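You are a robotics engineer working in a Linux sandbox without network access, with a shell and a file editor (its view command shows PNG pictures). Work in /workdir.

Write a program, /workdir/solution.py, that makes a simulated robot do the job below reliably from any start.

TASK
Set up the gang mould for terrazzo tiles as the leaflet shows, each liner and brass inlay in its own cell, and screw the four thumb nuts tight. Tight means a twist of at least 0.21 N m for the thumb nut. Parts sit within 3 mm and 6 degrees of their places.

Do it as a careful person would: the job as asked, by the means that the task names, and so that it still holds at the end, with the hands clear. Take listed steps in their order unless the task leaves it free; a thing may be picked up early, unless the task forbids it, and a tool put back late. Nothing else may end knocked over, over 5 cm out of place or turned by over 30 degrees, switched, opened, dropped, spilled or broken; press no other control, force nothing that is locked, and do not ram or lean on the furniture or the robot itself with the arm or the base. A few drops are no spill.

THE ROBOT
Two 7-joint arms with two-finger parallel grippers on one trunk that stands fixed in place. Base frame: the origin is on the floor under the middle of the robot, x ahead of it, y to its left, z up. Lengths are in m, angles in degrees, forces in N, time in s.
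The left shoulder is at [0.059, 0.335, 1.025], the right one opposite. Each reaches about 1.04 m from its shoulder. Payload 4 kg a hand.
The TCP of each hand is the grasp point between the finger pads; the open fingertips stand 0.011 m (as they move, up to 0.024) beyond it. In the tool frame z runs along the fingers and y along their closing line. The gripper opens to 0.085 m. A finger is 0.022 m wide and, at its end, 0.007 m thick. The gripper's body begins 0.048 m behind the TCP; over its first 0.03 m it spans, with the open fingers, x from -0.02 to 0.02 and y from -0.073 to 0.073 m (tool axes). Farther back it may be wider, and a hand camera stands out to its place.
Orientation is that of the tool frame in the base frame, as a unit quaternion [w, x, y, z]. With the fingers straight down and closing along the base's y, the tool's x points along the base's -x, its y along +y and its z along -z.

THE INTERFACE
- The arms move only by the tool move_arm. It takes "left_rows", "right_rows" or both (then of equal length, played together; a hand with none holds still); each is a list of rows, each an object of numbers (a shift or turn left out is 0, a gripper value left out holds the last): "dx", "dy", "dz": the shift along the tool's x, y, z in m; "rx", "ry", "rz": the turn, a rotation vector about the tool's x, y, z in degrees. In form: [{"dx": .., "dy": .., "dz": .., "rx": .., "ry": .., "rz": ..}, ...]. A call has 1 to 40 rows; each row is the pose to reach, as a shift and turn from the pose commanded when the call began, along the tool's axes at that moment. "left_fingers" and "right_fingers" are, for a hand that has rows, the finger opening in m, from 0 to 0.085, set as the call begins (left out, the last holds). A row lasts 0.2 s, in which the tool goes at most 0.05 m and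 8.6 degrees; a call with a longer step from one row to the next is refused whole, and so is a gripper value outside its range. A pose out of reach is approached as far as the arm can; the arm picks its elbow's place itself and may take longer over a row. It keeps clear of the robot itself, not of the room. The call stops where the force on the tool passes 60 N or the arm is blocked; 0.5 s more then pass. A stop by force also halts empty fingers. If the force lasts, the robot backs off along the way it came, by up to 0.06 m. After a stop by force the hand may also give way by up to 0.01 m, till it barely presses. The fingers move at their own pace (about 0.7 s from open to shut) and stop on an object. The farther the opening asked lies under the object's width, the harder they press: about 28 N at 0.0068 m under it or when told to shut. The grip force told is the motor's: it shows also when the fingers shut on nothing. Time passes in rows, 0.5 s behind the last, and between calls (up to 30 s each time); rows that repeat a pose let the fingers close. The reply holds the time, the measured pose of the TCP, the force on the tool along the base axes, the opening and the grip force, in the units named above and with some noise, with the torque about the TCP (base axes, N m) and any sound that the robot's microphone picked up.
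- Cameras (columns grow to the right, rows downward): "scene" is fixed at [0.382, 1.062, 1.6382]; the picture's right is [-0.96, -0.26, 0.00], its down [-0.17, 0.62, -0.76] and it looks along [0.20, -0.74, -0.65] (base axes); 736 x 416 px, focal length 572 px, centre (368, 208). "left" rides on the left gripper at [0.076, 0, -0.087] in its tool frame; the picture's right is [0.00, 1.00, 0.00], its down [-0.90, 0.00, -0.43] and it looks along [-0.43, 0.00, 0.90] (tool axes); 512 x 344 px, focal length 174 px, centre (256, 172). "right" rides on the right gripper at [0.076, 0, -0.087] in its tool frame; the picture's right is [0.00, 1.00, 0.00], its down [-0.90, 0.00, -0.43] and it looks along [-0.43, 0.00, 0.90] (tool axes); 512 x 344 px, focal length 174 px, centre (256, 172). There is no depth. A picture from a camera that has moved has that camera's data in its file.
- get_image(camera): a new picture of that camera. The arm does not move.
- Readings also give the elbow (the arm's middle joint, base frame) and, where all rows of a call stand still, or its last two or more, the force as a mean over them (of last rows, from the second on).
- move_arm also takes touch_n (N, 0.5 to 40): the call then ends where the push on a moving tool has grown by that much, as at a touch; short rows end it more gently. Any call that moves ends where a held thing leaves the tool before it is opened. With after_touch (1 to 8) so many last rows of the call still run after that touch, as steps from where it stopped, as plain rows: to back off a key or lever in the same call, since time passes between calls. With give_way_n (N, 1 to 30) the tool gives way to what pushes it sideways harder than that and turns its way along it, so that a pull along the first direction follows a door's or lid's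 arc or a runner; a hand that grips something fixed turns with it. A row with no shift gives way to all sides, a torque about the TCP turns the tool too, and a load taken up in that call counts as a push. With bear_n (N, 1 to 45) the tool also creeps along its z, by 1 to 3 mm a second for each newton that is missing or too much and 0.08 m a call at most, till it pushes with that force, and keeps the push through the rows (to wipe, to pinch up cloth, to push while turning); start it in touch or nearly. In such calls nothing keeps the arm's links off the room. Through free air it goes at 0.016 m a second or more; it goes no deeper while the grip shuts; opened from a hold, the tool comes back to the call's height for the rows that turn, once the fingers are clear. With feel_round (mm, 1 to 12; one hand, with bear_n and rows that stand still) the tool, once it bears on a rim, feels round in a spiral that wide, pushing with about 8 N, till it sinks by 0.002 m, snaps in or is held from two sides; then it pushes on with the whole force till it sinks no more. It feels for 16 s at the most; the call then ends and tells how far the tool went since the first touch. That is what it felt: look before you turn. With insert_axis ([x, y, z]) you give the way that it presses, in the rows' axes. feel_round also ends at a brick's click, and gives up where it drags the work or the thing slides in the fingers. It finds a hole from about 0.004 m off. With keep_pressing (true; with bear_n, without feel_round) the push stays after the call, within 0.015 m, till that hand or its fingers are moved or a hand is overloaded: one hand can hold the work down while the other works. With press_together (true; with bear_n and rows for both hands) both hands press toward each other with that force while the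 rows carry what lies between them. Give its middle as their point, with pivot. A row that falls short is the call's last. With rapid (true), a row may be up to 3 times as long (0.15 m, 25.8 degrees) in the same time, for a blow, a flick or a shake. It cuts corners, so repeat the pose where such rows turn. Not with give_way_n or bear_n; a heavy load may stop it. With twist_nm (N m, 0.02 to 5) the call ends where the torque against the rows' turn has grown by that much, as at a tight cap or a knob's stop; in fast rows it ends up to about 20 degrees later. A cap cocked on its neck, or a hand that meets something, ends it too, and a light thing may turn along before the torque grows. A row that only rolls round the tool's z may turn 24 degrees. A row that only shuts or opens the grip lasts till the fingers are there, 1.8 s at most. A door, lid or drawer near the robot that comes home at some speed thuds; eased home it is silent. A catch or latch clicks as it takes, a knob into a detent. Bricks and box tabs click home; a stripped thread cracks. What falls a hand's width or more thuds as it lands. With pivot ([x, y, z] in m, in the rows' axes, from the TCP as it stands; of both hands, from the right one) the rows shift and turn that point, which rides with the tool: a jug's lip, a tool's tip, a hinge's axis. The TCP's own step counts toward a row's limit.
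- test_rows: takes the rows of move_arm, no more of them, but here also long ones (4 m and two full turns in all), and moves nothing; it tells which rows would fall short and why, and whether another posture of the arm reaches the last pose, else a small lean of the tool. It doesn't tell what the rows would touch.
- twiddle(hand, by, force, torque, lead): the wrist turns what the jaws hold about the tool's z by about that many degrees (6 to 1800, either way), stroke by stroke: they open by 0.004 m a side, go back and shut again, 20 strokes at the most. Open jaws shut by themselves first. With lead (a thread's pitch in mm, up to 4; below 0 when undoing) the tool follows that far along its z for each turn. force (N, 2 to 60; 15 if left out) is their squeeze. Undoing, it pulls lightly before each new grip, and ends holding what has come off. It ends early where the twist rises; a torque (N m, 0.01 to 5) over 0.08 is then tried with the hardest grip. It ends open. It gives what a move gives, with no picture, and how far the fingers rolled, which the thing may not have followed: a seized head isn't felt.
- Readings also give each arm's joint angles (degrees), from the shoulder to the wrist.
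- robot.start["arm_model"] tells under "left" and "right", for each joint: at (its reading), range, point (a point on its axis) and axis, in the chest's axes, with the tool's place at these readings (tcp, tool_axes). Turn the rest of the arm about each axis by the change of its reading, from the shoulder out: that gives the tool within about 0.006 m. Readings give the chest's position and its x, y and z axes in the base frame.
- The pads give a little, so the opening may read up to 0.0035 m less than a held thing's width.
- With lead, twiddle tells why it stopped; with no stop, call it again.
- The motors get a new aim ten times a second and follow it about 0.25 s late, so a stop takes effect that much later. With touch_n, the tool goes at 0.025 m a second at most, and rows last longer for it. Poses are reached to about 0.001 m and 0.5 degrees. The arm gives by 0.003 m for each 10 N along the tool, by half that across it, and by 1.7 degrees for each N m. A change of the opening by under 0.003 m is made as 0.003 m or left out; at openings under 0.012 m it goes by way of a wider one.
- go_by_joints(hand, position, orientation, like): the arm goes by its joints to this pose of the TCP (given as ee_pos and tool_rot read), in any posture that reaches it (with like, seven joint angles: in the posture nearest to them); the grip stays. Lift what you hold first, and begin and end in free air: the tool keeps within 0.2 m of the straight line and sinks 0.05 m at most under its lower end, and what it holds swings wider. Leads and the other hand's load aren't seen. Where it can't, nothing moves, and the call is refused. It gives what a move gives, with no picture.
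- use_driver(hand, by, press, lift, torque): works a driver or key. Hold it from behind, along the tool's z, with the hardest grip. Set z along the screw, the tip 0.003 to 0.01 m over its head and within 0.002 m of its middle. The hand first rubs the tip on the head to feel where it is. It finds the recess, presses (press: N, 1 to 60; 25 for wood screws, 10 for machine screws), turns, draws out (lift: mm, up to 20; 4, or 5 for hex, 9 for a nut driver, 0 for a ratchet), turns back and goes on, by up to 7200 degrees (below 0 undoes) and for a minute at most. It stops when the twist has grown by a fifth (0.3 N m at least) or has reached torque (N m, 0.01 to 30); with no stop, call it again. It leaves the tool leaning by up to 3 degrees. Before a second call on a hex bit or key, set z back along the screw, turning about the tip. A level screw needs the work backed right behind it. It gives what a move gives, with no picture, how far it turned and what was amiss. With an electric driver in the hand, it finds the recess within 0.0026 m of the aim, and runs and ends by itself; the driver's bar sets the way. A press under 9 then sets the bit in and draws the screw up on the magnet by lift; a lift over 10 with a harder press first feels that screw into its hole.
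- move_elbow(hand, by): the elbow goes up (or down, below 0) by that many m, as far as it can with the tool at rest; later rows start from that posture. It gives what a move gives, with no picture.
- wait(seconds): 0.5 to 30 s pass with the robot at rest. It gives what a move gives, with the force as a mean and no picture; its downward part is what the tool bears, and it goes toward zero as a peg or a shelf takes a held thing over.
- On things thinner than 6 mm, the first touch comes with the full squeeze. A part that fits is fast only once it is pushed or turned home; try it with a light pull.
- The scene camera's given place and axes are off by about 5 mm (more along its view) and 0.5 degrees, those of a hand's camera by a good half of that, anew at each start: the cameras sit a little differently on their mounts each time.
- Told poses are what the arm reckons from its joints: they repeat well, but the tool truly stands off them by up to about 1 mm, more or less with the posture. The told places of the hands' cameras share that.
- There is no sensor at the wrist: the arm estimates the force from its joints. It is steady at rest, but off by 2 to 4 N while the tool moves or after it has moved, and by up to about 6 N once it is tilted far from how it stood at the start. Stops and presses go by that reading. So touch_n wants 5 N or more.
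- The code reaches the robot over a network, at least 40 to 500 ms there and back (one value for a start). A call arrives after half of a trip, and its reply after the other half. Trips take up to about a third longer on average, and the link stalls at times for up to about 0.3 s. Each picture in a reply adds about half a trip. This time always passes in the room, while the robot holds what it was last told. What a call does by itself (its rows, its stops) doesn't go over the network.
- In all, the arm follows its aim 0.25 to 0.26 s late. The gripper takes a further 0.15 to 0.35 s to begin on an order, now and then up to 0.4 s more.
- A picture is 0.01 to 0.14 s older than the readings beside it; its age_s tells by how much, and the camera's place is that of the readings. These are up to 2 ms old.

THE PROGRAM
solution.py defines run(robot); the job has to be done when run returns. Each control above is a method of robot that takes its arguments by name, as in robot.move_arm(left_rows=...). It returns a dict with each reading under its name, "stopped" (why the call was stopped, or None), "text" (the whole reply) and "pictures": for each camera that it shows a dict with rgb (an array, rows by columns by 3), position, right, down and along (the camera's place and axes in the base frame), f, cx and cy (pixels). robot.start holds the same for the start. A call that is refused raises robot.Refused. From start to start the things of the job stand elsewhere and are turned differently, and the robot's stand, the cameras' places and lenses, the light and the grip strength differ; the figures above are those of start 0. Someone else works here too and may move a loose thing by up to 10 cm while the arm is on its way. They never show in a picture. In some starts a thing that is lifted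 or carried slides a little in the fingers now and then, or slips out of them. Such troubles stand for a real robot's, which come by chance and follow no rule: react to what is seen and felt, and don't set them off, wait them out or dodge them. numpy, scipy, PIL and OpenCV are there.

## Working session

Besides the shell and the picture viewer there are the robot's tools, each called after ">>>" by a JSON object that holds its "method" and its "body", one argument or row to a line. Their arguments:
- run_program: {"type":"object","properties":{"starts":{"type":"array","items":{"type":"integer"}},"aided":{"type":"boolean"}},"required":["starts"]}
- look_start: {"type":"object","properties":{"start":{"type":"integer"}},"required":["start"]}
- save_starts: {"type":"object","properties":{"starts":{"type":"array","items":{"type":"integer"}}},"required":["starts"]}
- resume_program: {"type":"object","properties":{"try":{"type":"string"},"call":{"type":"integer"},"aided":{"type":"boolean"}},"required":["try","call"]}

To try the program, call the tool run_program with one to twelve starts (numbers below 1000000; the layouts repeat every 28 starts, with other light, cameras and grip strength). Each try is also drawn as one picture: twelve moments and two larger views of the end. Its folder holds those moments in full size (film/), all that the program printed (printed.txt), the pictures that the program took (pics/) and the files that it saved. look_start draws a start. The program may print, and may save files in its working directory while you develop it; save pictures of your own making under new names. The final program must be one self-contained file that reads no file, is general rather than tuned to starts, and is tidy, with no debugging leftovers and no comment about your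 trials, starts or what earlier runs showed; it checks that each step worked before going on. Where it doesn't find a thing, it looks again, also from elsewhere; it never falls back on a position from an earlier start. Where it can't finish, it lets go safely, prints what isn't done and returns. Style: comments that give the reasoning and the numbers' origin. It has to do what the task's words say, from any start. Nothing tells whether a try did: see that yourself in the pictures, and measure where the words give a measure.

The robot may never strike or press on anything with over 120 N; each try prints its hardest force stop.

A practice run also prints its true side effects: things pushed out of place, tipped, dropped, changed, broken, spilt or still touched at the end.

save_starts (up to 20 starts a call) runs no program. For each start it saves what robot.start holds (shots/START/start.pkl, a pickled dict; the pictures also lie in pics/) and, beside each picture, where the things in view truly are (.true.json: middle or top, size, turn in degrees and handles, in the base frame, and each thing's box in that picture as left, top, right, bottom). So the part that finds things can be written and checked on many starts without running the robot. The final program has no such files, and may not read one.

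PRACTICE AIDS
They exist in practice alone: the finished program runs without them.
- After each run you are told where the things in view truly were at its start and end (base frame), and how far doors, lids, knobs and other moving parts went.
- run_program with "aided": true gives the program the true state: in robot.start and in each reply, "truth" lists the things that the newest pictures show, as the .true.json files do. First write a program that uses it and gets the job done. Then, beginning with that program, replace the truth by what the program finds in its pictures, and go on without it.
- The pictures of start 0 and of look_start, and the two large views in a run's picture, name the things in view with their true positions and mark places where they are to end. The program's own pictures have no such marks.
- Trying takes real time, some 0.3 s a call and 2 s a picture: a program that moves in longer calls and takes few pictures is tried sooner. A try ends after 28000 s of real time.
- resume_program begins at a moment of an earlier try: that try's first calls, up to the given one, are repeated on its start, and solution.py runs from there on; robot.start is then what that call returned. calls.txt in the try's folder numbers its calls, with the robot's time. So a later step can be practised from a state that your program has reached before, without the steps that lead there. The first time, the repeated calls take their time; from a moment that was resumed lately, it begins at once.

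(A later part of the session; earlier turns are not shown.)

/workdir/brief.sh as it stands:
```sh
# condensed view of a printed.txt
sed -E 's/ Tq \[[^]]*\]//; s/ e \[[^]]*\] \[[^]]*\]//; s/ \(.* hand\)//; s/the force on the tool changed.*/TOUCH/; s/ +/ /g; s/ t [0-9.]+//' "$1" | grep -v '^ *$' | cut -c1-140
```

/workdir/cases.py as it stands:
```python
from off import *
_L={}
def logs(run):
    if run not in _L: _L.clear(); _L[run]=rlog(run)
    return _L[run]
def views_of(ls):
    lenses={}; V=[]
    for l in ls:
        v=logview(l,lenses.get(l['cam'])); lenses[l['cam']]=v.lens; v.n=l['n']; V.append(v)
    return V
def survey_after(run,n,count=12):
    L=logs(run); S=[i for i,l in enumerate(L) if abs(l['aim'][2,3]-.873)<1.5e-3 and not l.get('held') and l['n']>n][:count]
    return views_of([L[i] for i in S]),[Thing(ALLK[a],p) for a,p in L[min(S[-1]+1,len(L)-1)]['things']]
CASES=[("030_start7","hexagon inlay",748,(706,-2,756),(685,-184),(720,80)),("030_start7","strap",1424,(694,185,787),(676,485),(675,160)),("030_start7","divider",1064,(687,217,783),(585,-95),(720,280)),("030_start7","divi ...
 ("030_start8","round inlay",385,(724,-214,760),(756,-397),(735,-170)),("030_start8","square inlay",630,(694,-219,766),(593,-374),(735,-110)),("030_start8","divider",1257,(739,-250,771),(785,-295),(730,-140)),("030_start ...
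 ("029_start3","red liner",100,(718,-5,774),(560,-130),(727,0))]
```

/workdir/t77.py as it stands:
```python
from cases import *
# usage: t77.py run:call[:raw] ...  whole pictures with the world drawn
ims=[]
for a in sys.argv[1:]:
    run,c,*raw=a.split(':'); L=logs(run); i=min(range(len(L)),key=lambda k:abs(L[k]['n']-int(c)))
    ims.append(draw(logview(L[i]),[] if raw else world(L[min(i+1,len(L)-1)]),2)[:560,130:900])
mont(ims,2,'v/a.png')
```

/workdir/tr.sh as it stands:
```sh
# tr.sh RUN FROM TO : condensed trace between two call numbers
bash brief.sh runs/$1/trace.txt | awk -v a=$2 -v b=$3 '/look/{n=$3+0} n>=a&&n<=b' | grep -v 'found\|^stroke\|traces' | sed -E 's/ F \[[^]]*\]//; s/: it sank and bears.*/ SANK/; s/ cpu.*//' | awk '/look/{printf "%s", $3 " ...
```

>>> {"method": "run_program", "body": {
  "starts": [130,133,136],
  "aided": true
}}

```text
start 130: the program ran to its end; ended at 4540 s after 1878 calls; force stops 0; side effects: none; picture: runs/038_start130/film.png
truly, at the start (base frame, m): gang mould base middle [0.749, 0.07, 0.767], turned -92.0 degrees; slotted side middle [0.685, 0.264, 0.771], turned 0.0 degrees; clamp strap middle [0.685, 0.436, 0.761], turned 0.0 degrees; slotted side middle [0.644, 0.329, 0.771], turned -179.0 degrees; clamp strap middle [0.685, 0.379, 0.761], turned 0.0 degrees; divider middle [0.585, -0.195, 0.77], turned -90.0 degrees; divider middle [0.635, -0.195, 0.77], turned -90.0 degrees; divider middle [0.685, -0.195, 0.77], turned -90.0 degrees; divider middle [0.735, -0.195, 0.77], turned -90.0 degrees; divider middle [0.785, -0.195, 0.77], turned -90.0 degrees; round inlay middle [0.8, -0.279, 0.758], turned -165.0 degrees; red liner middle [0.59, 0.006, 0.756], turned -90.0 degrees;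 square inlay middle [0.605, -0.284, 0.758], turned -90.0 degrees; blue liner middle [0.579, 0.191, 0.756], turned 93.0 degrees; green liner middle [0.611, -0.082, 0.755], turned 133.0 degrees; hexagon inlay middle [0.533, -0.169, 0.755], turned -32.0 degrees
truly, at the end (base frame, m): gang mould base middle [0.735, 0.075, 0.767], turned -86.0 degrees; slotted side middle [0.634, 0.11, 0.765], turned -64.0 degrees; clamp strap middle [0.685, 0.436, 0.761], turned 0.0 degrees; slotted side middle [0.785, 0.078, 0.765], turned 94.0 degrees; clamp strap middle [0.685, 0.071, 0.785], turned -86.0 degrees; divider middle [0.726, 0.19, 0.772], turned -176.0 degrees; divider middle [0.73, 0.133, 0.772], turned -177.0 degrees; divider middle [0.735, 0.076, 0.772], turned 2.0 degrees; divider middle [0.574, 0.084, 0.77], turned -176.0 degrees; divider middle [0.738, 0.019, 0.772], turned -179.0 degrees; round inlay middle [0.721, 0.162, 0.769], turned -86.0 degrees; red liner middle [0.729, 0.162, 0.758], turned -86.0 degrees; square inlay middle [0.725, 0.105, 0.769], turned 3.0 degrees; blue liner middle [0.732, 0.105, 0.758], turned -87.0 degrees; green liner middle [0.736, 0.047, 0.757], turned -89.0 degrees; hexagon inlay middle [0.533, -0.169, 0.755], turned -32.0 degrees
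seats 15 cpu 912 ['GAVE UP slotted side, plain side', 'GAVE UP yellow liner', 'GAVE UP divider 5', 'GAVE UP strap, pin side']

start 133: the program ran to its end; ended at 3442 s after 1467 calls; force stops 0; side effects: none; picture: runs/038_start133/film.png
truly, at the start (base frame, m): gang mould base middle [0.749, 0.03, 0.767], turned -93.0 degrees; slotted side middle [0.655, 0.26, 0.771], turned -4.0 degrees; clamp strap middle [0.667, 0.431, 0.761], turned -4.0 degrees; slotted side middle [0.659, 0.316, 0.771], turned -4.0 degrees; clamp strap middle [0.663, 0.374, 0.761], turned -4.0 degrees; divider middle [0.585, -0.195, 0.77], turned -90.0 degrees; divider middle [0.635, -0.195, 0.77], turned -90.0 degrees; divider middle [0.685, -0.195, 0.77], turned -90.0 degrees; divider middle [0.735, -0.195, 0.77], turned -90.0 degrees; divider middle [0.785, -0.195, 0.77], turned -90.0 degrees; round inlay middle [0.804, -0.302, 0.758], turned 128.0 degrees; red liner middle [0.59, 0.006, 0.756], turned -90.0 degrees; square inlay middle [0.529, -0.338, 0.755], turned 127.0 degrees; blue liner middle [0.59, 0.162, 0.756], turned -90.0 degrees; green liner middle [0.602, -0.084, 0.755], turned 123.0 degrees; hexagon inlay middle [0.709, -0.292, 0.758], turned -117.0 degrees
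truly, at the end (base frame, m): gang mould base middle [0.729, 0.053, 0.767], turned -87.0 degrees; slotted side middle [0.779, 0.055, 0.765], turned 93.0 degrees; clamp strap middle [0.679, 0.05, 0.783], turned -87.0 degrees; slotted side middle [0.679, 0.05, 0.765], turned -87.0 degrees; clamp strap middle [0.779, 0.056, 0.783], turned -87.0 degrees; divider middle [0.736, -0.063, 0.772], turned 3.0 degrees; divider middle [0.723, 0.169, 0.772], turned -177.0 degrees; divider middle [0.73, 0.053, 0.772], turned 3.0 degrees; divider middle [0.726, 0.111, 0.772], turned -177.0 degrees; divider middle [0.758, -0.123, 0.75], turned -26.0 degrees; round inlay middle [0.717, 0.14, 0.769], turned -169.0 degrees; red liner middle [0.725, 0.14, 0.758], turned -87.0 degrees; square inlay middle [0.72, 0.081, 0.769], turned -87.0 degrees; blue liner middle [0.728, 0.082, 0.758], turned -87.0 degrees; green liner middle [0.733, 0.0, 0.757], turned -161.0 degrees; hexagon inlay middle [0.709, -0.292, 0.758], turned -117.0 degrees
seats 16 cpu 565 ['GAVE UP green liner', 'GAVE UP yellow liner', 'GAVE UP divider 4']

start 136: the program ran to its end; ended at 8132 s after 2940 calls; force stops 0; side effects: none; picture: runs/038_start136/film.png
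truly, at the start (base frame, m): gang mould base middle [0.749, 0.139, 0.767], turned -87.0 degrees; slotted side middle [0.69, 0.363, 0.771], turned 1.0 degrees; clamp strap middle [0.686, 0.534, 0.761], turned 1.0 degrees; slotted side middle [0.758, 0.417, 0.77], turned -176.0 degrees; clamp strap middle [0.687, 0.478, 0.761], turned 1.0 degrees; divider middle [0.585, -0.095, 0.77], turned -90.0 degrees; divider middle [0.635, -0.095, 0.77], turned -90.0 degrees; divider middle [0.685, -0.095, 0.77], turned -90.0 degrees; divider middle [0.735, -0.095, 0.77], turned -90.0 degrees; divider middle [0.785, -0.095, 0.77], turned -90.0 degrees; round inlay middle [0.835, -0.235, 0.755], turned -121.0 degrees; red liner middle [0.592, 0.114, 0.756], turned -92.0 degrees; square inlay middle [0.71, -0.172, 0.758], turned -124.0 degrees; blue liner middle [0.584, 0.264, 0.756], turned -177.0 degrees; green liner middle [0.569, 0.031, 0.755], turned 78.0 degrees; hexagon inlay middle [0.552, -0.175, 0.758], turned 45.0 degrees
truly, at the end (base frame, m): gang mould base middle [0.73, 0.152, 0.767], turned -90.0 degrees; slotted side middle [0.679, 0.152, 0.765], turned -90.0 degrees; clamp strap middle [0.78, 0.151, 0.783], turned -90.0 degrees; slotted side middle [0.78, 0.151, 0.765], turned 90.0 degrees; clamp strap middle [0.679, 0.151, 0.79], turned 89.0 degrees; divider middle [0.73, 0.094, 0.772], turned 180.0 degrees; divider middle [0.732, 0.268, 0.772], turned 0.0 degrees; divider middle [0.731, 0.21, 0.772], turned 0.0 degrees; divider middle [0.731, 0.152, 0.772], turned 180.0 degrees; divider middle [0.708, 0.121, 0.783], turned -174.0 degrees; round inlay middle [0.723, 0.238, 0.769], turned -106.0 degrees; red liner middle [0.731, 0.238, 0.758], turned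 -90.0 degrees; square inlay middle [0.722, 0.181, 0.769], turned -89.0 degrees; blue liner middle [0.73, 0.181, 0.758], turned -89.0 degrees; hexagon inlay middle [0.722, 0.065, 0.769], turned 90.0 degrees; thumb nut middle [0.679, 0.065, 0.802], turned 61.0 degrees
seats 18 cpu 1875 ['GAVE UP divider 5', 'GAVE UP thumb nut 4']
```

```bash
cd /workdir; for s in 130 133; do echo == $s; grep '^!!' runs/038_start$s/trace.txt | sed 's/^!! *//; s/; the commanded.*//' | cut -c1-125; done
```

```text
== 130
ex 33 hexagon inlay 0.32 [ 533. -170.  755.] tilt 18 true ('hex', [0.0, 1.0, 0.0], 19)
144 s #61: TEST DROP of slotted side at 3/11
ex 97 blue liner 0.21 [575. 173. 756.] tilt 0 true ('blu', [1.0, -0.0, -0.0], 0)
ex 107 blue liner 0.22 [575. 173. 756.] tilt 0 true ('blu', [1.0, 0.0, -0.0], 0)
ex 116 blue liner 0.22 [575. 173. 756.] tilt 0 true ('blu', [1.0, 0.0, -0.0], 0)
ex 126 blue liner 0.2 [575. 173. 756.] tilt 0 true ('blu', [1.0, -0.0, -0.0], 0)
ex 135 slotted side 0.17 [665. 196. 772.] tilt 0 true ('slo', [-15.0, 1.0, -2.0], 2)
ex 144 slotted side 0.59 [650. 198. 772.] tilt 0 true ('slo', [-0.0, -1.0, -2.0], 2)
476 s #194: TEST DROP of slotted side at 8/11
ex 228 slotted side 0.52 [665. 107. 766.] tilt 90 true ('slo', [1.0, -1.0, -0.0], 90)
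564 s #235: the slotted side can't be set in as it is held
659 s #280: the slotted side can't be set in as it is held
754 s #325: the slotted side can't be set in as it is held
GAVE UP slotted side, plain side
911 s #385: the blue liner is not seen in the fingers
ex 429 slotted side 0.53 [637. 107. 764.] tilt 90 true ('slo', [1.0, -1.0, 2.0], 91)
ex 439 blue liner 0.41 [550. 158. 756.] tilt 0 true ('blu', [1.0, -1.0, -0.0], 0)
1070 s #451: TEST DROP of blue liner at 14/20
ex 485 blue liner 0.44 [691. 110. 761.] tilt 168 true ('blu', [-0.0, -1.0, 2.0], 11)
1198 s #511: stopped in row 9 (right hand): the force on the tool changed by as much as was asked
ex 548 blue liner 0.44 [679. 276. 773.] tilt 90 true ('blu', [1.0, -0.0, -0.0], 90)
1372 s #596: TEST DROP of yellow liner at 4/5
ex 628 yellow liner 0.52 [739. -25. 768.] tilt 140 true ('gre', [-2.0, 70.0, -11.0], 0)
1446 s #633: the hand did not get to the yellow liner
ex 667 yellow liner 0.51 [739. -25. 768.] tilt 140 true ('gre', [-2.0, 70.0, -11.0], 0)
1523 s #672: the hand did not get to the yellow liner
ex 707 yellow liner 0.52 [739. -25. 768.] tilt 140 true ('gre', [-2.0, 70.0, -11.0], 0)
1601 s #712: the hand did not get to the yellow liner
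GAVE UP yellow liner
1663 s #745: TEST DROP of square inlay at 10/11
ex 779 yellow liner 0.52 [739. -25. 768.] tilt 141 true ('gre', [-2.0, 70.0, -11.0], 0)
ex 786 square inlay 0.41 [678.  99. 760.] tilt 0 true ('squ', [1.0, -0.0, -0.0], 180)
1873 s #854: TEST DROP of divider at 1/11
ex 888 divider 0.3 [703. -95. 744.] tilt 90 true ('div', [-0.0, 0.0, 0.0], 90)
ex 895 divider 0.17 [ 901. -142.  758.] tilt 10 true ('div', [-116.0, -53.0, 12.0], 0)
ex 902 divider 0.3 [703. -95. 744.] tilt 90 true ('div', [-0.0, 0.0, 0.0], 90)
ex 910 divider 0.31 [703. -95. 744.] tilt 90 true ('div', [-0.0, 0.0, 0.0], 90)
2170 s #986: the divider 5 is not seen in its place
ex 1020 yellow liner 0.42 [732. -23. 775.] tilt 54 true ('gre', [5.0, 69.0, -18.0], 0)
ex 1027 divider 0.1 [784.  22. 787.] tilt 123 true ('div', [-45.0, -5.0, -15.0], 0)
ex 1034 divider 0.15 [ 910. -120.  760.] tilt 154 true ('div', [-172.0, 74.0, 12.0], 0)
ex 1041 divider 0.04 [ 951. -100.  806.] tilt 72 true ('div', [-213.0, 54.0, -34.0], 0)
ex 1048 divider 0.08 [782.  18. 795.] tilt 88 true ('div', [-43.0, -1.0, -23.0], 0)
ex 1098 divider 0.13 [772.  20. 787.] tilt 15 true ('div', [-33.0, -3.0, -15.0], 0)
ex 1105 divider 0.18 [ 908. -136.  760.] tilt 154 true ('div', [-170.0, 90.0, 12.0], 0)
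ex 1113 divider 0.11 [ 903. -116.  761.] tilt 4 true ('div', [-165.0, 70.0, 11.0], 0)
ex 1120 divider 0.17 [789.  10. 798.] tilt 143 true ('div', [-50.0, 7.0, -26.0], 0)
ex 1154 divider 0.17 [ 902. -134.  761.] tilt 9 true ('div', [-164.0, 88.0, 11.0], 0)
ex 1161 divider 0.03 [ 938. -102.  844.] tilt 148 true ('div', [-200.0, 56.0, -72.0], 0)
ex 1168 divider 0.05 [959.  16. 788.] tilt 67 true ('div', [-220.0, 1.0, -16.0], 0)
ex 1175 divider 0.18 [789.   8. 798.] tilt 143 true ('div', [-50.0, 9.0, -26.0], 0)
2698 s #1175: no way was found to bring the divider 5
ex 1209 divider 0.08 [780.  29. 781.] tilt 78 true ('div', [-41.0, -12.0, -9.0], 0)
ex 1216 divider 0.17 [ 908. -132.  760.] tilt 157 true ('div', [-170.0, 86.0, 12.0], 0)
ex 1223 divider 0.19 [ 908. -128.  760.] tilt 155 true ('div', [-170.0, 82.0, 12.0], 0)
ex 1230 divider 0.06 [773.   3. 797.] tilt 136 true ('div', [-34.0, 14.0, -25.0], 0)
ex 1280 divider 0.11 [781.  19. 790.] tilt 58 true ('div', [-42.0, -2.0, -18.0], 0)
ex 1288 divider 0.15 [ 902. -138.  761.] tilt 7 true ('div', [-164.0, 92.0, 11.0], 0)
ex 1295 divider 0.19 [ 909. -128.  760.] tilt 155 true ('div', [-171.0, 82.0, 12.0], 0)
ex 1302 divider 0.08 [779.  25. 782.] tilt 80 true ('div', [-40.0, -8.0, -10.0], 0)
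ex 1336 divider 0.2 [ 911. -118.  760.] tilt 157 true ('div', [-173.0, 72.0, 12.0], 0)
ex 1345 divider 0.3 [738. -45. 772.] tilt 0 true ('div', [-0.0, -1.0, 1.0], 0)
ex 1354 divider 0.04 [944. -96. 814.] tilt 20 true ('div', [-206.0, 50.0, -42.0], 0)
ex 1361 divider 0.17 [789.   8. 798.] tilt 143 true ('div', [-50.0, 9.0, -26.0], 0)
3358 s #1392: the divider 5 does not go in
ex 1436 yellow liner 0.39 [729. -25. 759.] tilt 0 true ('gre', [7.0, 72.0, -2.0], 0)
3589 s #1467: the divider 5 does not go in
GAVE UP divider 5
3609 s #1477: no way was found to bring the strap, pin side
ex 1510 strap 0.42 [685. 380. 761.] tilt 0 true ('cla', [-0.0, -1.0, 0.0], 0)
ex 1520 strap 0.47 [684. 436. 761.] tilt 0 true ('cla', [1.0, -0.0, 0.0], 0)
3712 s #1520: no way was found to bring the strap, pin side
ex 1555 strap 0.43 [685. 379. 761.] tilt 0 true ('cla', [0.0, -0.0, 0.0], 0)
ex 1563 strap 0.45 [685. 436. 761.] tilt 0 true ('cla', [0.0, -0.0, 0.0], 0)
3822 s #1563: no way was found to bring the strap, pin side
ex 1597 strap 0.42 [685. 379. 761.] tilt 0 true ('cla', [0.0, -0.0, 0.0], 0)
ex 1607 strap 0.47 [684. 436. 761.] tilt 0 true ('cla', [1.0, 0.0, 0.0], 0)
3940 s #1607: no way was found to bring the strap, pin side
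GAVE UP strap, pin side
ex 1616 strap 0.42 [685. 379. 761.] tilt 0 true ('cla', [0.0, -0.0, 0.0], 0)
ex 1624 strap 0.47 [684. 436. 761.] tilt 0 true ('cla', [1.0, -0.0, 0.0], 0)
4121 s #1675: TEST DROP of thumb nut at 4/10
ex 1707 thumb nut 0.42 [ 716. -151.  756.] tilt 180 true None
4284 s #1756: TEST DROP of thumb nut at 3/13
ex 1790 thumb nut 0.37 [655. -99. 751.] tilt 162 true None
4419 s #1818: the thumb nut can't be set in as it is held
== 133
ex 35 square inlay 0.43 [ 529. -338.  754.] tilt 14 true ('squ', [-0.0, 0.0, 1.0], 15)
256 s #114: TEST DROP of green liner at 12/19
ex 150 green liner 0.39 [737.   1. 756.] tilt 0 true ('gre', [-1.0, -1.0, 1.0], 0)
320 s #150: no way was found to bring the green liner
ex 185 green liner 0.39 [738.   1. 756.] tilt 0 true ('gre', [-2.0, -1.0, 1.0], 0)
387 s #185: no way was found to bring the green liner
ex 220 green liner 0.39 [737.   1. 757.] tilt 0 true ('gre', [-1.0, -1.0, 0.0], 0)
451 s #220: no way was found to bring the green liner
GAVE UP green liner
520 s #249: TEST DROP of blue liner at 3/5
ex 283 green liner 0.4 [737.   1. 757.] tilt 0 true ('gre', [-1.0, -1.0, 0.0], 0)
ex 290 blue liner 0.42 [690. 108. 787.] tilt 0 true ('blu', [0.0, -1.0, -1.0], 0)
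634 s #307: no way was found to bring the yellow liner
ex 341 yellow liner 0.46 [591.  84. 757.] tilt 0 true ('blu', [141.0, -2.0, 1.0], 0)
696 s #341: no way was found to bring the yellow liner
ex 377 yellow liner 0.45 [590.  85. 757.] tilt 0 true ('blu', [142.0, -3.0, 1.0], 0)
772 s #377: no way was found to bring the yellow liner
ex 411 yellow liner 0.46 [590.  84. 757.] tilt 0 true ('blu', [142.0, -2.0, 1.0], 0)
848 s #411: no way was found to bring the yellow liner
GAVE UP yellow liner
930 s #445: TEST DROP of square inlay at 4/15
ex 479 yellow liner 0.46 [591.  84. 757.] tilt 0 true ('blu', [141.0, -2.0, 1.0], 0)
ex 488 divider 0.26 [ 588. -195.  770.] tilt 10 true ('div', [-0.0, -0.0, 0.0], 11)
ex 498 divider 0.29 [ 588. -195.  770.] tilt 11 true ('div', [0.0, -0.0, 0.0], 11)
ex 507 divider 0.04 [ 491. -101.  775.] tilt 30 true ('div', [97.0, -94.0, -5.0], 11)
ex 517 square inlay 0.38 [ 557. -149.  764.] tilt 90 true ('squ', [-0.0, -0.0, 0.0], 90)
1352 s #620: TEST DROP of divider at 4/12
ex 652 divider 0.37 [ 751. -121.  753.] tilt 90 true ('div', [-0.0, 0.0, 1.0], 92)
1590 s #703: the divider 4 does not go in
1784 s #770: the divider 4 does not go in
1979 s #841: the divider 4 does not go in
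GAVE UP divider 4
2016 s #864: TEST DROP of divider at 3/5
ex 896 divider 0.43 [ 694. -120.  754.] tilt 103 true ('div', [-0.0, -0.0, -0.0], 103)
2306 s #999: TEST DROP of thumb nut at 2/9
ex 1030 thumb nut 0.53 [575. -63. 756.] tilt 0 true None
2429 s #1063: TEST DROP of thumb nut at 9/10
ex 1095 thumb nut 0.11 [488. -33. 753.] tilt 92 true None
ex 1105 thumb nut 0.09 [ 488. -126.  753.] tilt 79 true None
ex 1114 thumb nut 0.08 [ 709. -292.  770.] tilt 165 true None
ex 1122 thumb nut 0.5 [684. -36. 801.] tilt 0 true None
2608 s #1135: TEST DROP of thumb nut at 6/16
ex 1169 thumb nut 0.44 [ 767. -212.  760.] tilt 33 true None
2735 s #1198: TEST DROP of thumb nut at 4/11
ex 1233 thumb nut 0.19 [796. 162. 760.] tilt 107 true None
ex 1240 thumb nut 0.11 [ 732. -103.  750.] tilt 30 true None
ex 1249 thumb nut 0.09 [489. -34. 753.] tilt 92 true None
ex 1257 thumb nut 0.09 [ 730. -100.  747.] tilt 0 true None
ex 1266 thumb nut 0.15 [794. 157. 765.] tilt 85 true None
ex 1275 divider 0.32 [ 758. -123.  749.] tilt 83 true ('div', [0.0, -0.0, 1.0], 81)
ex 1284 thumb nut 0.08 [489. -29. 753.] tilt 91 true None
ex 1294 thumb nut 0.1 [ 488. -128.  754.] tilt 78 true None
ex 1303 thumb nut 0.07 [ 709. -292.  773.] tilt 180 true None
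ex 1314 thumb nut 0.17 [794. 160. 764.] tilt 86 true None
ex 1363 thumb nut 0.18 [801. 163. 757.] tilt 77 true None
ex 1372 thumb nut 0.08 [ 709. -291.  771.] tilt 167 true None
ex 1380 thumb nut 0.48 [ 727. -148.  756.] tilt 180 true None
3328 s #1406: the thumb nut can't be set in as it is held
```

```bash
cd /workdir && for s in 136; do echo == $s; grep '^!!' runs/038_start$s/trace.txt | sed 's/^!! *//; s/; the commanded.*//; s/ true.*//' | cut -c1-100 | awk '/^ex/{ if ($(NF-6)+0>=0) ; } {print}' | head -70; done
```

```text
== 136
ex 34 slotted side 0.57 [760. 417. 771.] tilt 5
ex 43 round inlay 0.38 [ 835. -235.  755.] tilt 21
ex 52 thumb nut 0.55 [ 544. -290.  749.] tilt 16
247 s #100: TEST DROP of slotted side at 7/12
ex 136 slotted side 0.56 [664. 216. 772.] tilt 90
ex 163 slotted side 0.55 [675. 371. 771.] tilt 0
493 s #212: TEST DROP of red liner at 2/5
ex 246 red liner 0.46 [673. 183. 786.] tilt 0
663 s #294: TEST DROP of yellow liner at 1/5
ex 328 yellow liner 0.47 [618. 124. 757.] tilt 0
802 s #359: TEST DROP of round inlay at 11/12
ex 396 round inlay 0.55 [604. 176. 758.] tilt 0
1008 s #460: TEST DROP of divider at 2/12
ex 491 divider 0.38 [646.   4. 751.] tilt 86
1144 s #522: TEST DROP of divider at 9/12
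ex 555 divider 0.25 [670.  64. 781.] tilt 64
ex 564 divider 0.41 [729. 157. 790.] tilt 16
1373 s #628: TEST DROP of divider at 11/12
ex 661 divider 0.1 [680.  74. 772.] tilt 0
ex 670 divider 0.5 [708. 120. 777.] tilt 87
1484 s #676: the hand did not get to the divider
ex 713 divider 0.38 [648.   3. 754.] tilt 85
1692 s #768: no way was found to bring the divider 5
ex 800 divider 0.46 [711. 121. 777.] tilt 87
1756 s #800: no way was found to bring the divider 5
ex 835 divider 0.47 [711. 121. 777.] tilt 87
1831 s #835: no way was found to bring the divider 5
ex 870 divider 0.46 [711. 121. 777.] tilt 87
1910 s #870: no way was found to bring the divider 5
GAVE UP divider 5
1946 s #881: TEST DROP of strap at 4/12
ex 915 divider 0.46 [711. 121. 777.] tilt 87
ex 923 strap 0.41 [730. 369. 761.] tilt 0
2184 s #971: the strap, plain side does not go in
2379 s #1049: TEST DROP of thumb nut at 10/12
ex 1083 divider 0.1 [732. 119. 777.] tilt 78
ex 1090 divider 0.04 [493. -28. 773.] tilt 26
ex 1100 divider 0.11 [ 491. -116.  761.] tilt 4
ex 1109 thumb nut 0.14 [734. 140. 782.] tilt 73
ex 1116 thumb nut 0.19 [723. 142. 750.] tilt 19
ex 1127 thumb nut 0.09 [ 494. -217.  754.] tilt 79
ex 1136 thumb nut 0.17 [728. 210. 783.] tilt 77
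ex 1186 divider 0.15 [732. 119. 776.] tilt 76
ex 1197 divider 0.06 [959. -10. 770.] tilt 0
ex 1206 divider 0.05 [984.  66. 779.] tilt 84
ex 1213 thumb nut 0.14 [715. 145. 750.] tilt 19
ex 1221 thumb nut 0.26 [732. 138. 747.] tilt 0
ex 1229 thumb nut 0.15 [744. 139. 750.] tilt 19
ex 1239 thumb nut 0.12 [700. 186. 774.] tilt 74
ex 1277 divider 0.19 [709. 121. 785.] tilt 90
ex 1286 divider 0.04 [991.   0. 839.] tilt 29
ex 1295 divider 0.05 [961. 130. 800.] tilt 148
ex 1302 thumb nut 0.19 [736. 140. 782.] tilt 110
ex 1310 thumb nut 0.13 [757. 163. 788.] tilt 122
ex 1318 thumb nut 0.24 [731. 208. 747.] tilt 0
ex 1328 thumb nut 0.14 [723. 213. 785.] tilt 90
3347 s #1362: TEST DROP of thumb nut at 12/15
ex 1399 divider 0.14 [729. 123. 783.] tilt 88
ex 1408 divider 0.04 [494. -35. 778.] tilt 33
ex 1418 divider 0.06 [ 492. -109.  769.] tilt 15
ex 1425 thumb nut 0.16 [702. 142. 751.] tilt 31
ex 1432 thumb nut 0.2 [724. 144. 751.] tilt 42
ex 1443 thumb nut 0.09 [ 494. -220.  753.] tilt 79
ex 1452 thumb nut 0.08 [652.  97. 774.] tilt 80
ex 1502 divider 0.1 [732. 119. 779.] tilt 79
ex 1513 divider 0.05 [995.  -8. 833.] tilt 34
ex 1522 divider 0.06 [961. 144. 791.] tilt 165
ex 1529 thumb nut 0.12 [727. 141. 777.] tilt 109
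ex 1537 thumb nut 0.17 [730. 141. 777.] tilt 108
ex 1548 thumb nut 0.48 [682. -19. 747.] tilt 180
```

```bash
cd /workdir && bash tr.sh 038_start130 228 240; bash tr.sh 038_start130 378 386;  bash tr.sh 038_start130 485 512; bash tr.sh 038_start130 628 634; bash tr.sh 038_start130 1790 1830; python3 t77.py 038_start130:226 038_start130:489 038_start130:626 038_start133:148 038_start136:668 038_start136:798; python3 -c "
import cv2; a=cv2.imread('v/a.png'); cv2.imwrite('v/a.png',cv2.resize(a,None,fx=.8,fy=.8,interpolation=cv2.INTER_AREA))"
```

```text
228  mould 0.52 0.52 5860 [ 0.59 -0.09 -0.13 -0.01 0.01 0.08]
 examined slotted side 0.52 0.19 0.03 [678.0 111.5 766.5] yaw -69.9 tilt 90.0
!! ex 228 slotted side 0.52 [665. 107. 766.] tilt 90 true ('slo', [1.0, -1.0, -0.0], 90)
 plan slotted side, plain side left False 11.6 0.0 28.0 6.0 90.0 33.0
230  confirm slotted side 0.69 [ 0.16 0. -0.08 0. -0.01 -0. ]
gripped 28.0 l [661.1 118.6 793.6] w 28.1 42.9 
234  held 0.58 0.55 0.68 0.57 [ 1.24 0.03 -0.48 -0.02 0.18 0.14]
!! 564 s #235: the slotted side can't be set in as it is held
379  confirm blue liner 0.05 0.22 [ -8.88 7.86 0. -0. 0. -161.49]
 plan blue liner left True 1.02 -0.0 24.6 6.0 0.0 0.0
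381  confirm blue liner 0.18 0.16 [-0.03 0.29 0. 0. 0. 0.54]
gripped 24.6 l [556.2 160.9 782.3] w 25.2 42.9 
385  held 0.11 0.08 0.01 [-0.52 -0.07 -0.02 -0.02 -0.01 0.02]
!! 911 s #385: the blue liner is not seen in the fingers
485  mould 0.5 0.5 7793 [0.39 0.06 0.25 0.03 0.04 0.14]
 examined blue liner 0.44 0.41 [690.1 108.9 765.3] yaw -132.9 tilt 168.2
!! ex 485 blue liner 0.44 [691. 110. 761.] tilt 168 true ('blu', [-0.0, -1.0, 2.0], 11)
 plan blue liner left False 14.16 155.0 68.3 6.0 168.22 90.0
489  confirm blue liner 0.49 [ 2.01 -0.24 0.42 0.03 0. -0.14]
gripped 68.3 l [692.1 111.6 777.5] w 68.4 42.5 
493  held 0.31 0.27 0.27 0.09 [-0.81 0.01 -0.58 -0.22 1.38 0.25]
498  held 0.22 0.2 0.48 [-1.43 -0.18 -2.02 0.01 -1.31 -0.09]
set down 1.9 l [679.3 289. 779.3] w 68.4 42.3 10: TOUCH
 plan blue liner right False 15.65 -25.0 68.3 6.0 90.0 0.0
509  confirm blue liner 0.23 [ 0. 0.78 1.66 -1.01 -0. -0. ]
!! 1198 s #511: stopped in row 9: TOUCH
628  mould 0.43 0.43 8336 [ 1.37 0.93 -0.25 -0.02 0.03 0. ]
 examined yellow liner 0.52 0.19 0.07 [738.4 -30.1 773.0] yaw -99.2 tilt 140.3
!! ex 628 yellow liner 0.52 [739. -25. 768.] tilt 140 true ('gre', [-2.0, 70.0, -11.0], 0)
 plan yellow liner right False 23.27 155.0 68.3 1.6 140.34 90.0
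631  confirm yellow liner 0.5 [ 0.58 -0.11 0.48 0.11 -0. -0.14]
!! 1446 s #633: the hand did not get to the yellow liner
1790  mould 0.31 0.31 4227 [ 0.24 1.08 0.11 -0.05 -0. 0.02]
 examined thumb nut 0.37 0.11 [657.5 -99.1 757.3] yaw -22.1 tilt 161.9
!! ex 1790 thumb nut 0.37 [655. -99. 751.] tilt 162 true None
 plan thumb nut 4 right False 16.71 -130.0 30.0 6.0 161.94 90.0
1794  confirm thumb nut 0.42 [ 0.19 0.02 -0.04 0.08 -0.06 0.3 ]
gripped 30.0 r [649.6 -94.3 770.8] w 30.0 42.9 
1798  held 0.49 0.48 0.48 0.46 [ 0.05 0.09 1.03 -0.05 -0.33 0. ]
1803  held 0.48 0.48 0.39 0.37 [ 0.03 0.07 0.12 -0.01 -0.16 0.01]
set down 2.1 r [570.3 -30.7 776.6] w 30.0 42.4 10: TOUCH
 plan thumb nut 4 right False 15.97 40.0 30.0 6.0 90.0 0.0
1811  confirm thumb nut 0.46 [-0.63 -2.35 -3.16 -9.16 2.46 -0. ]
 plan thumb nut 4 right False 15.97 40.0 30.0 6.0 90.0 0.0
1813  confirm thumb nut 0.46 [-0.01 -0.03 0.14 -0.59 0.16 -0. ]
gripped 30.0 r [553.4 -2.8 773.4] w 30.7 43.1 
1817  held 0.34 0.42 0.36 0.38 [ 1.28 -0.46 1.39 -25.03 -0.39 0.16]
!! 4419 s #1818: the thumb nut can't be set in as it is held
1824  held 0.72 0.72 0.72 0.66 [ 0.22 -0.22 -0.58 -0. -0.04 -0.19]
set down -2.6 r [618.9 -82.1 774.5] w 30.4 42.8 
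```

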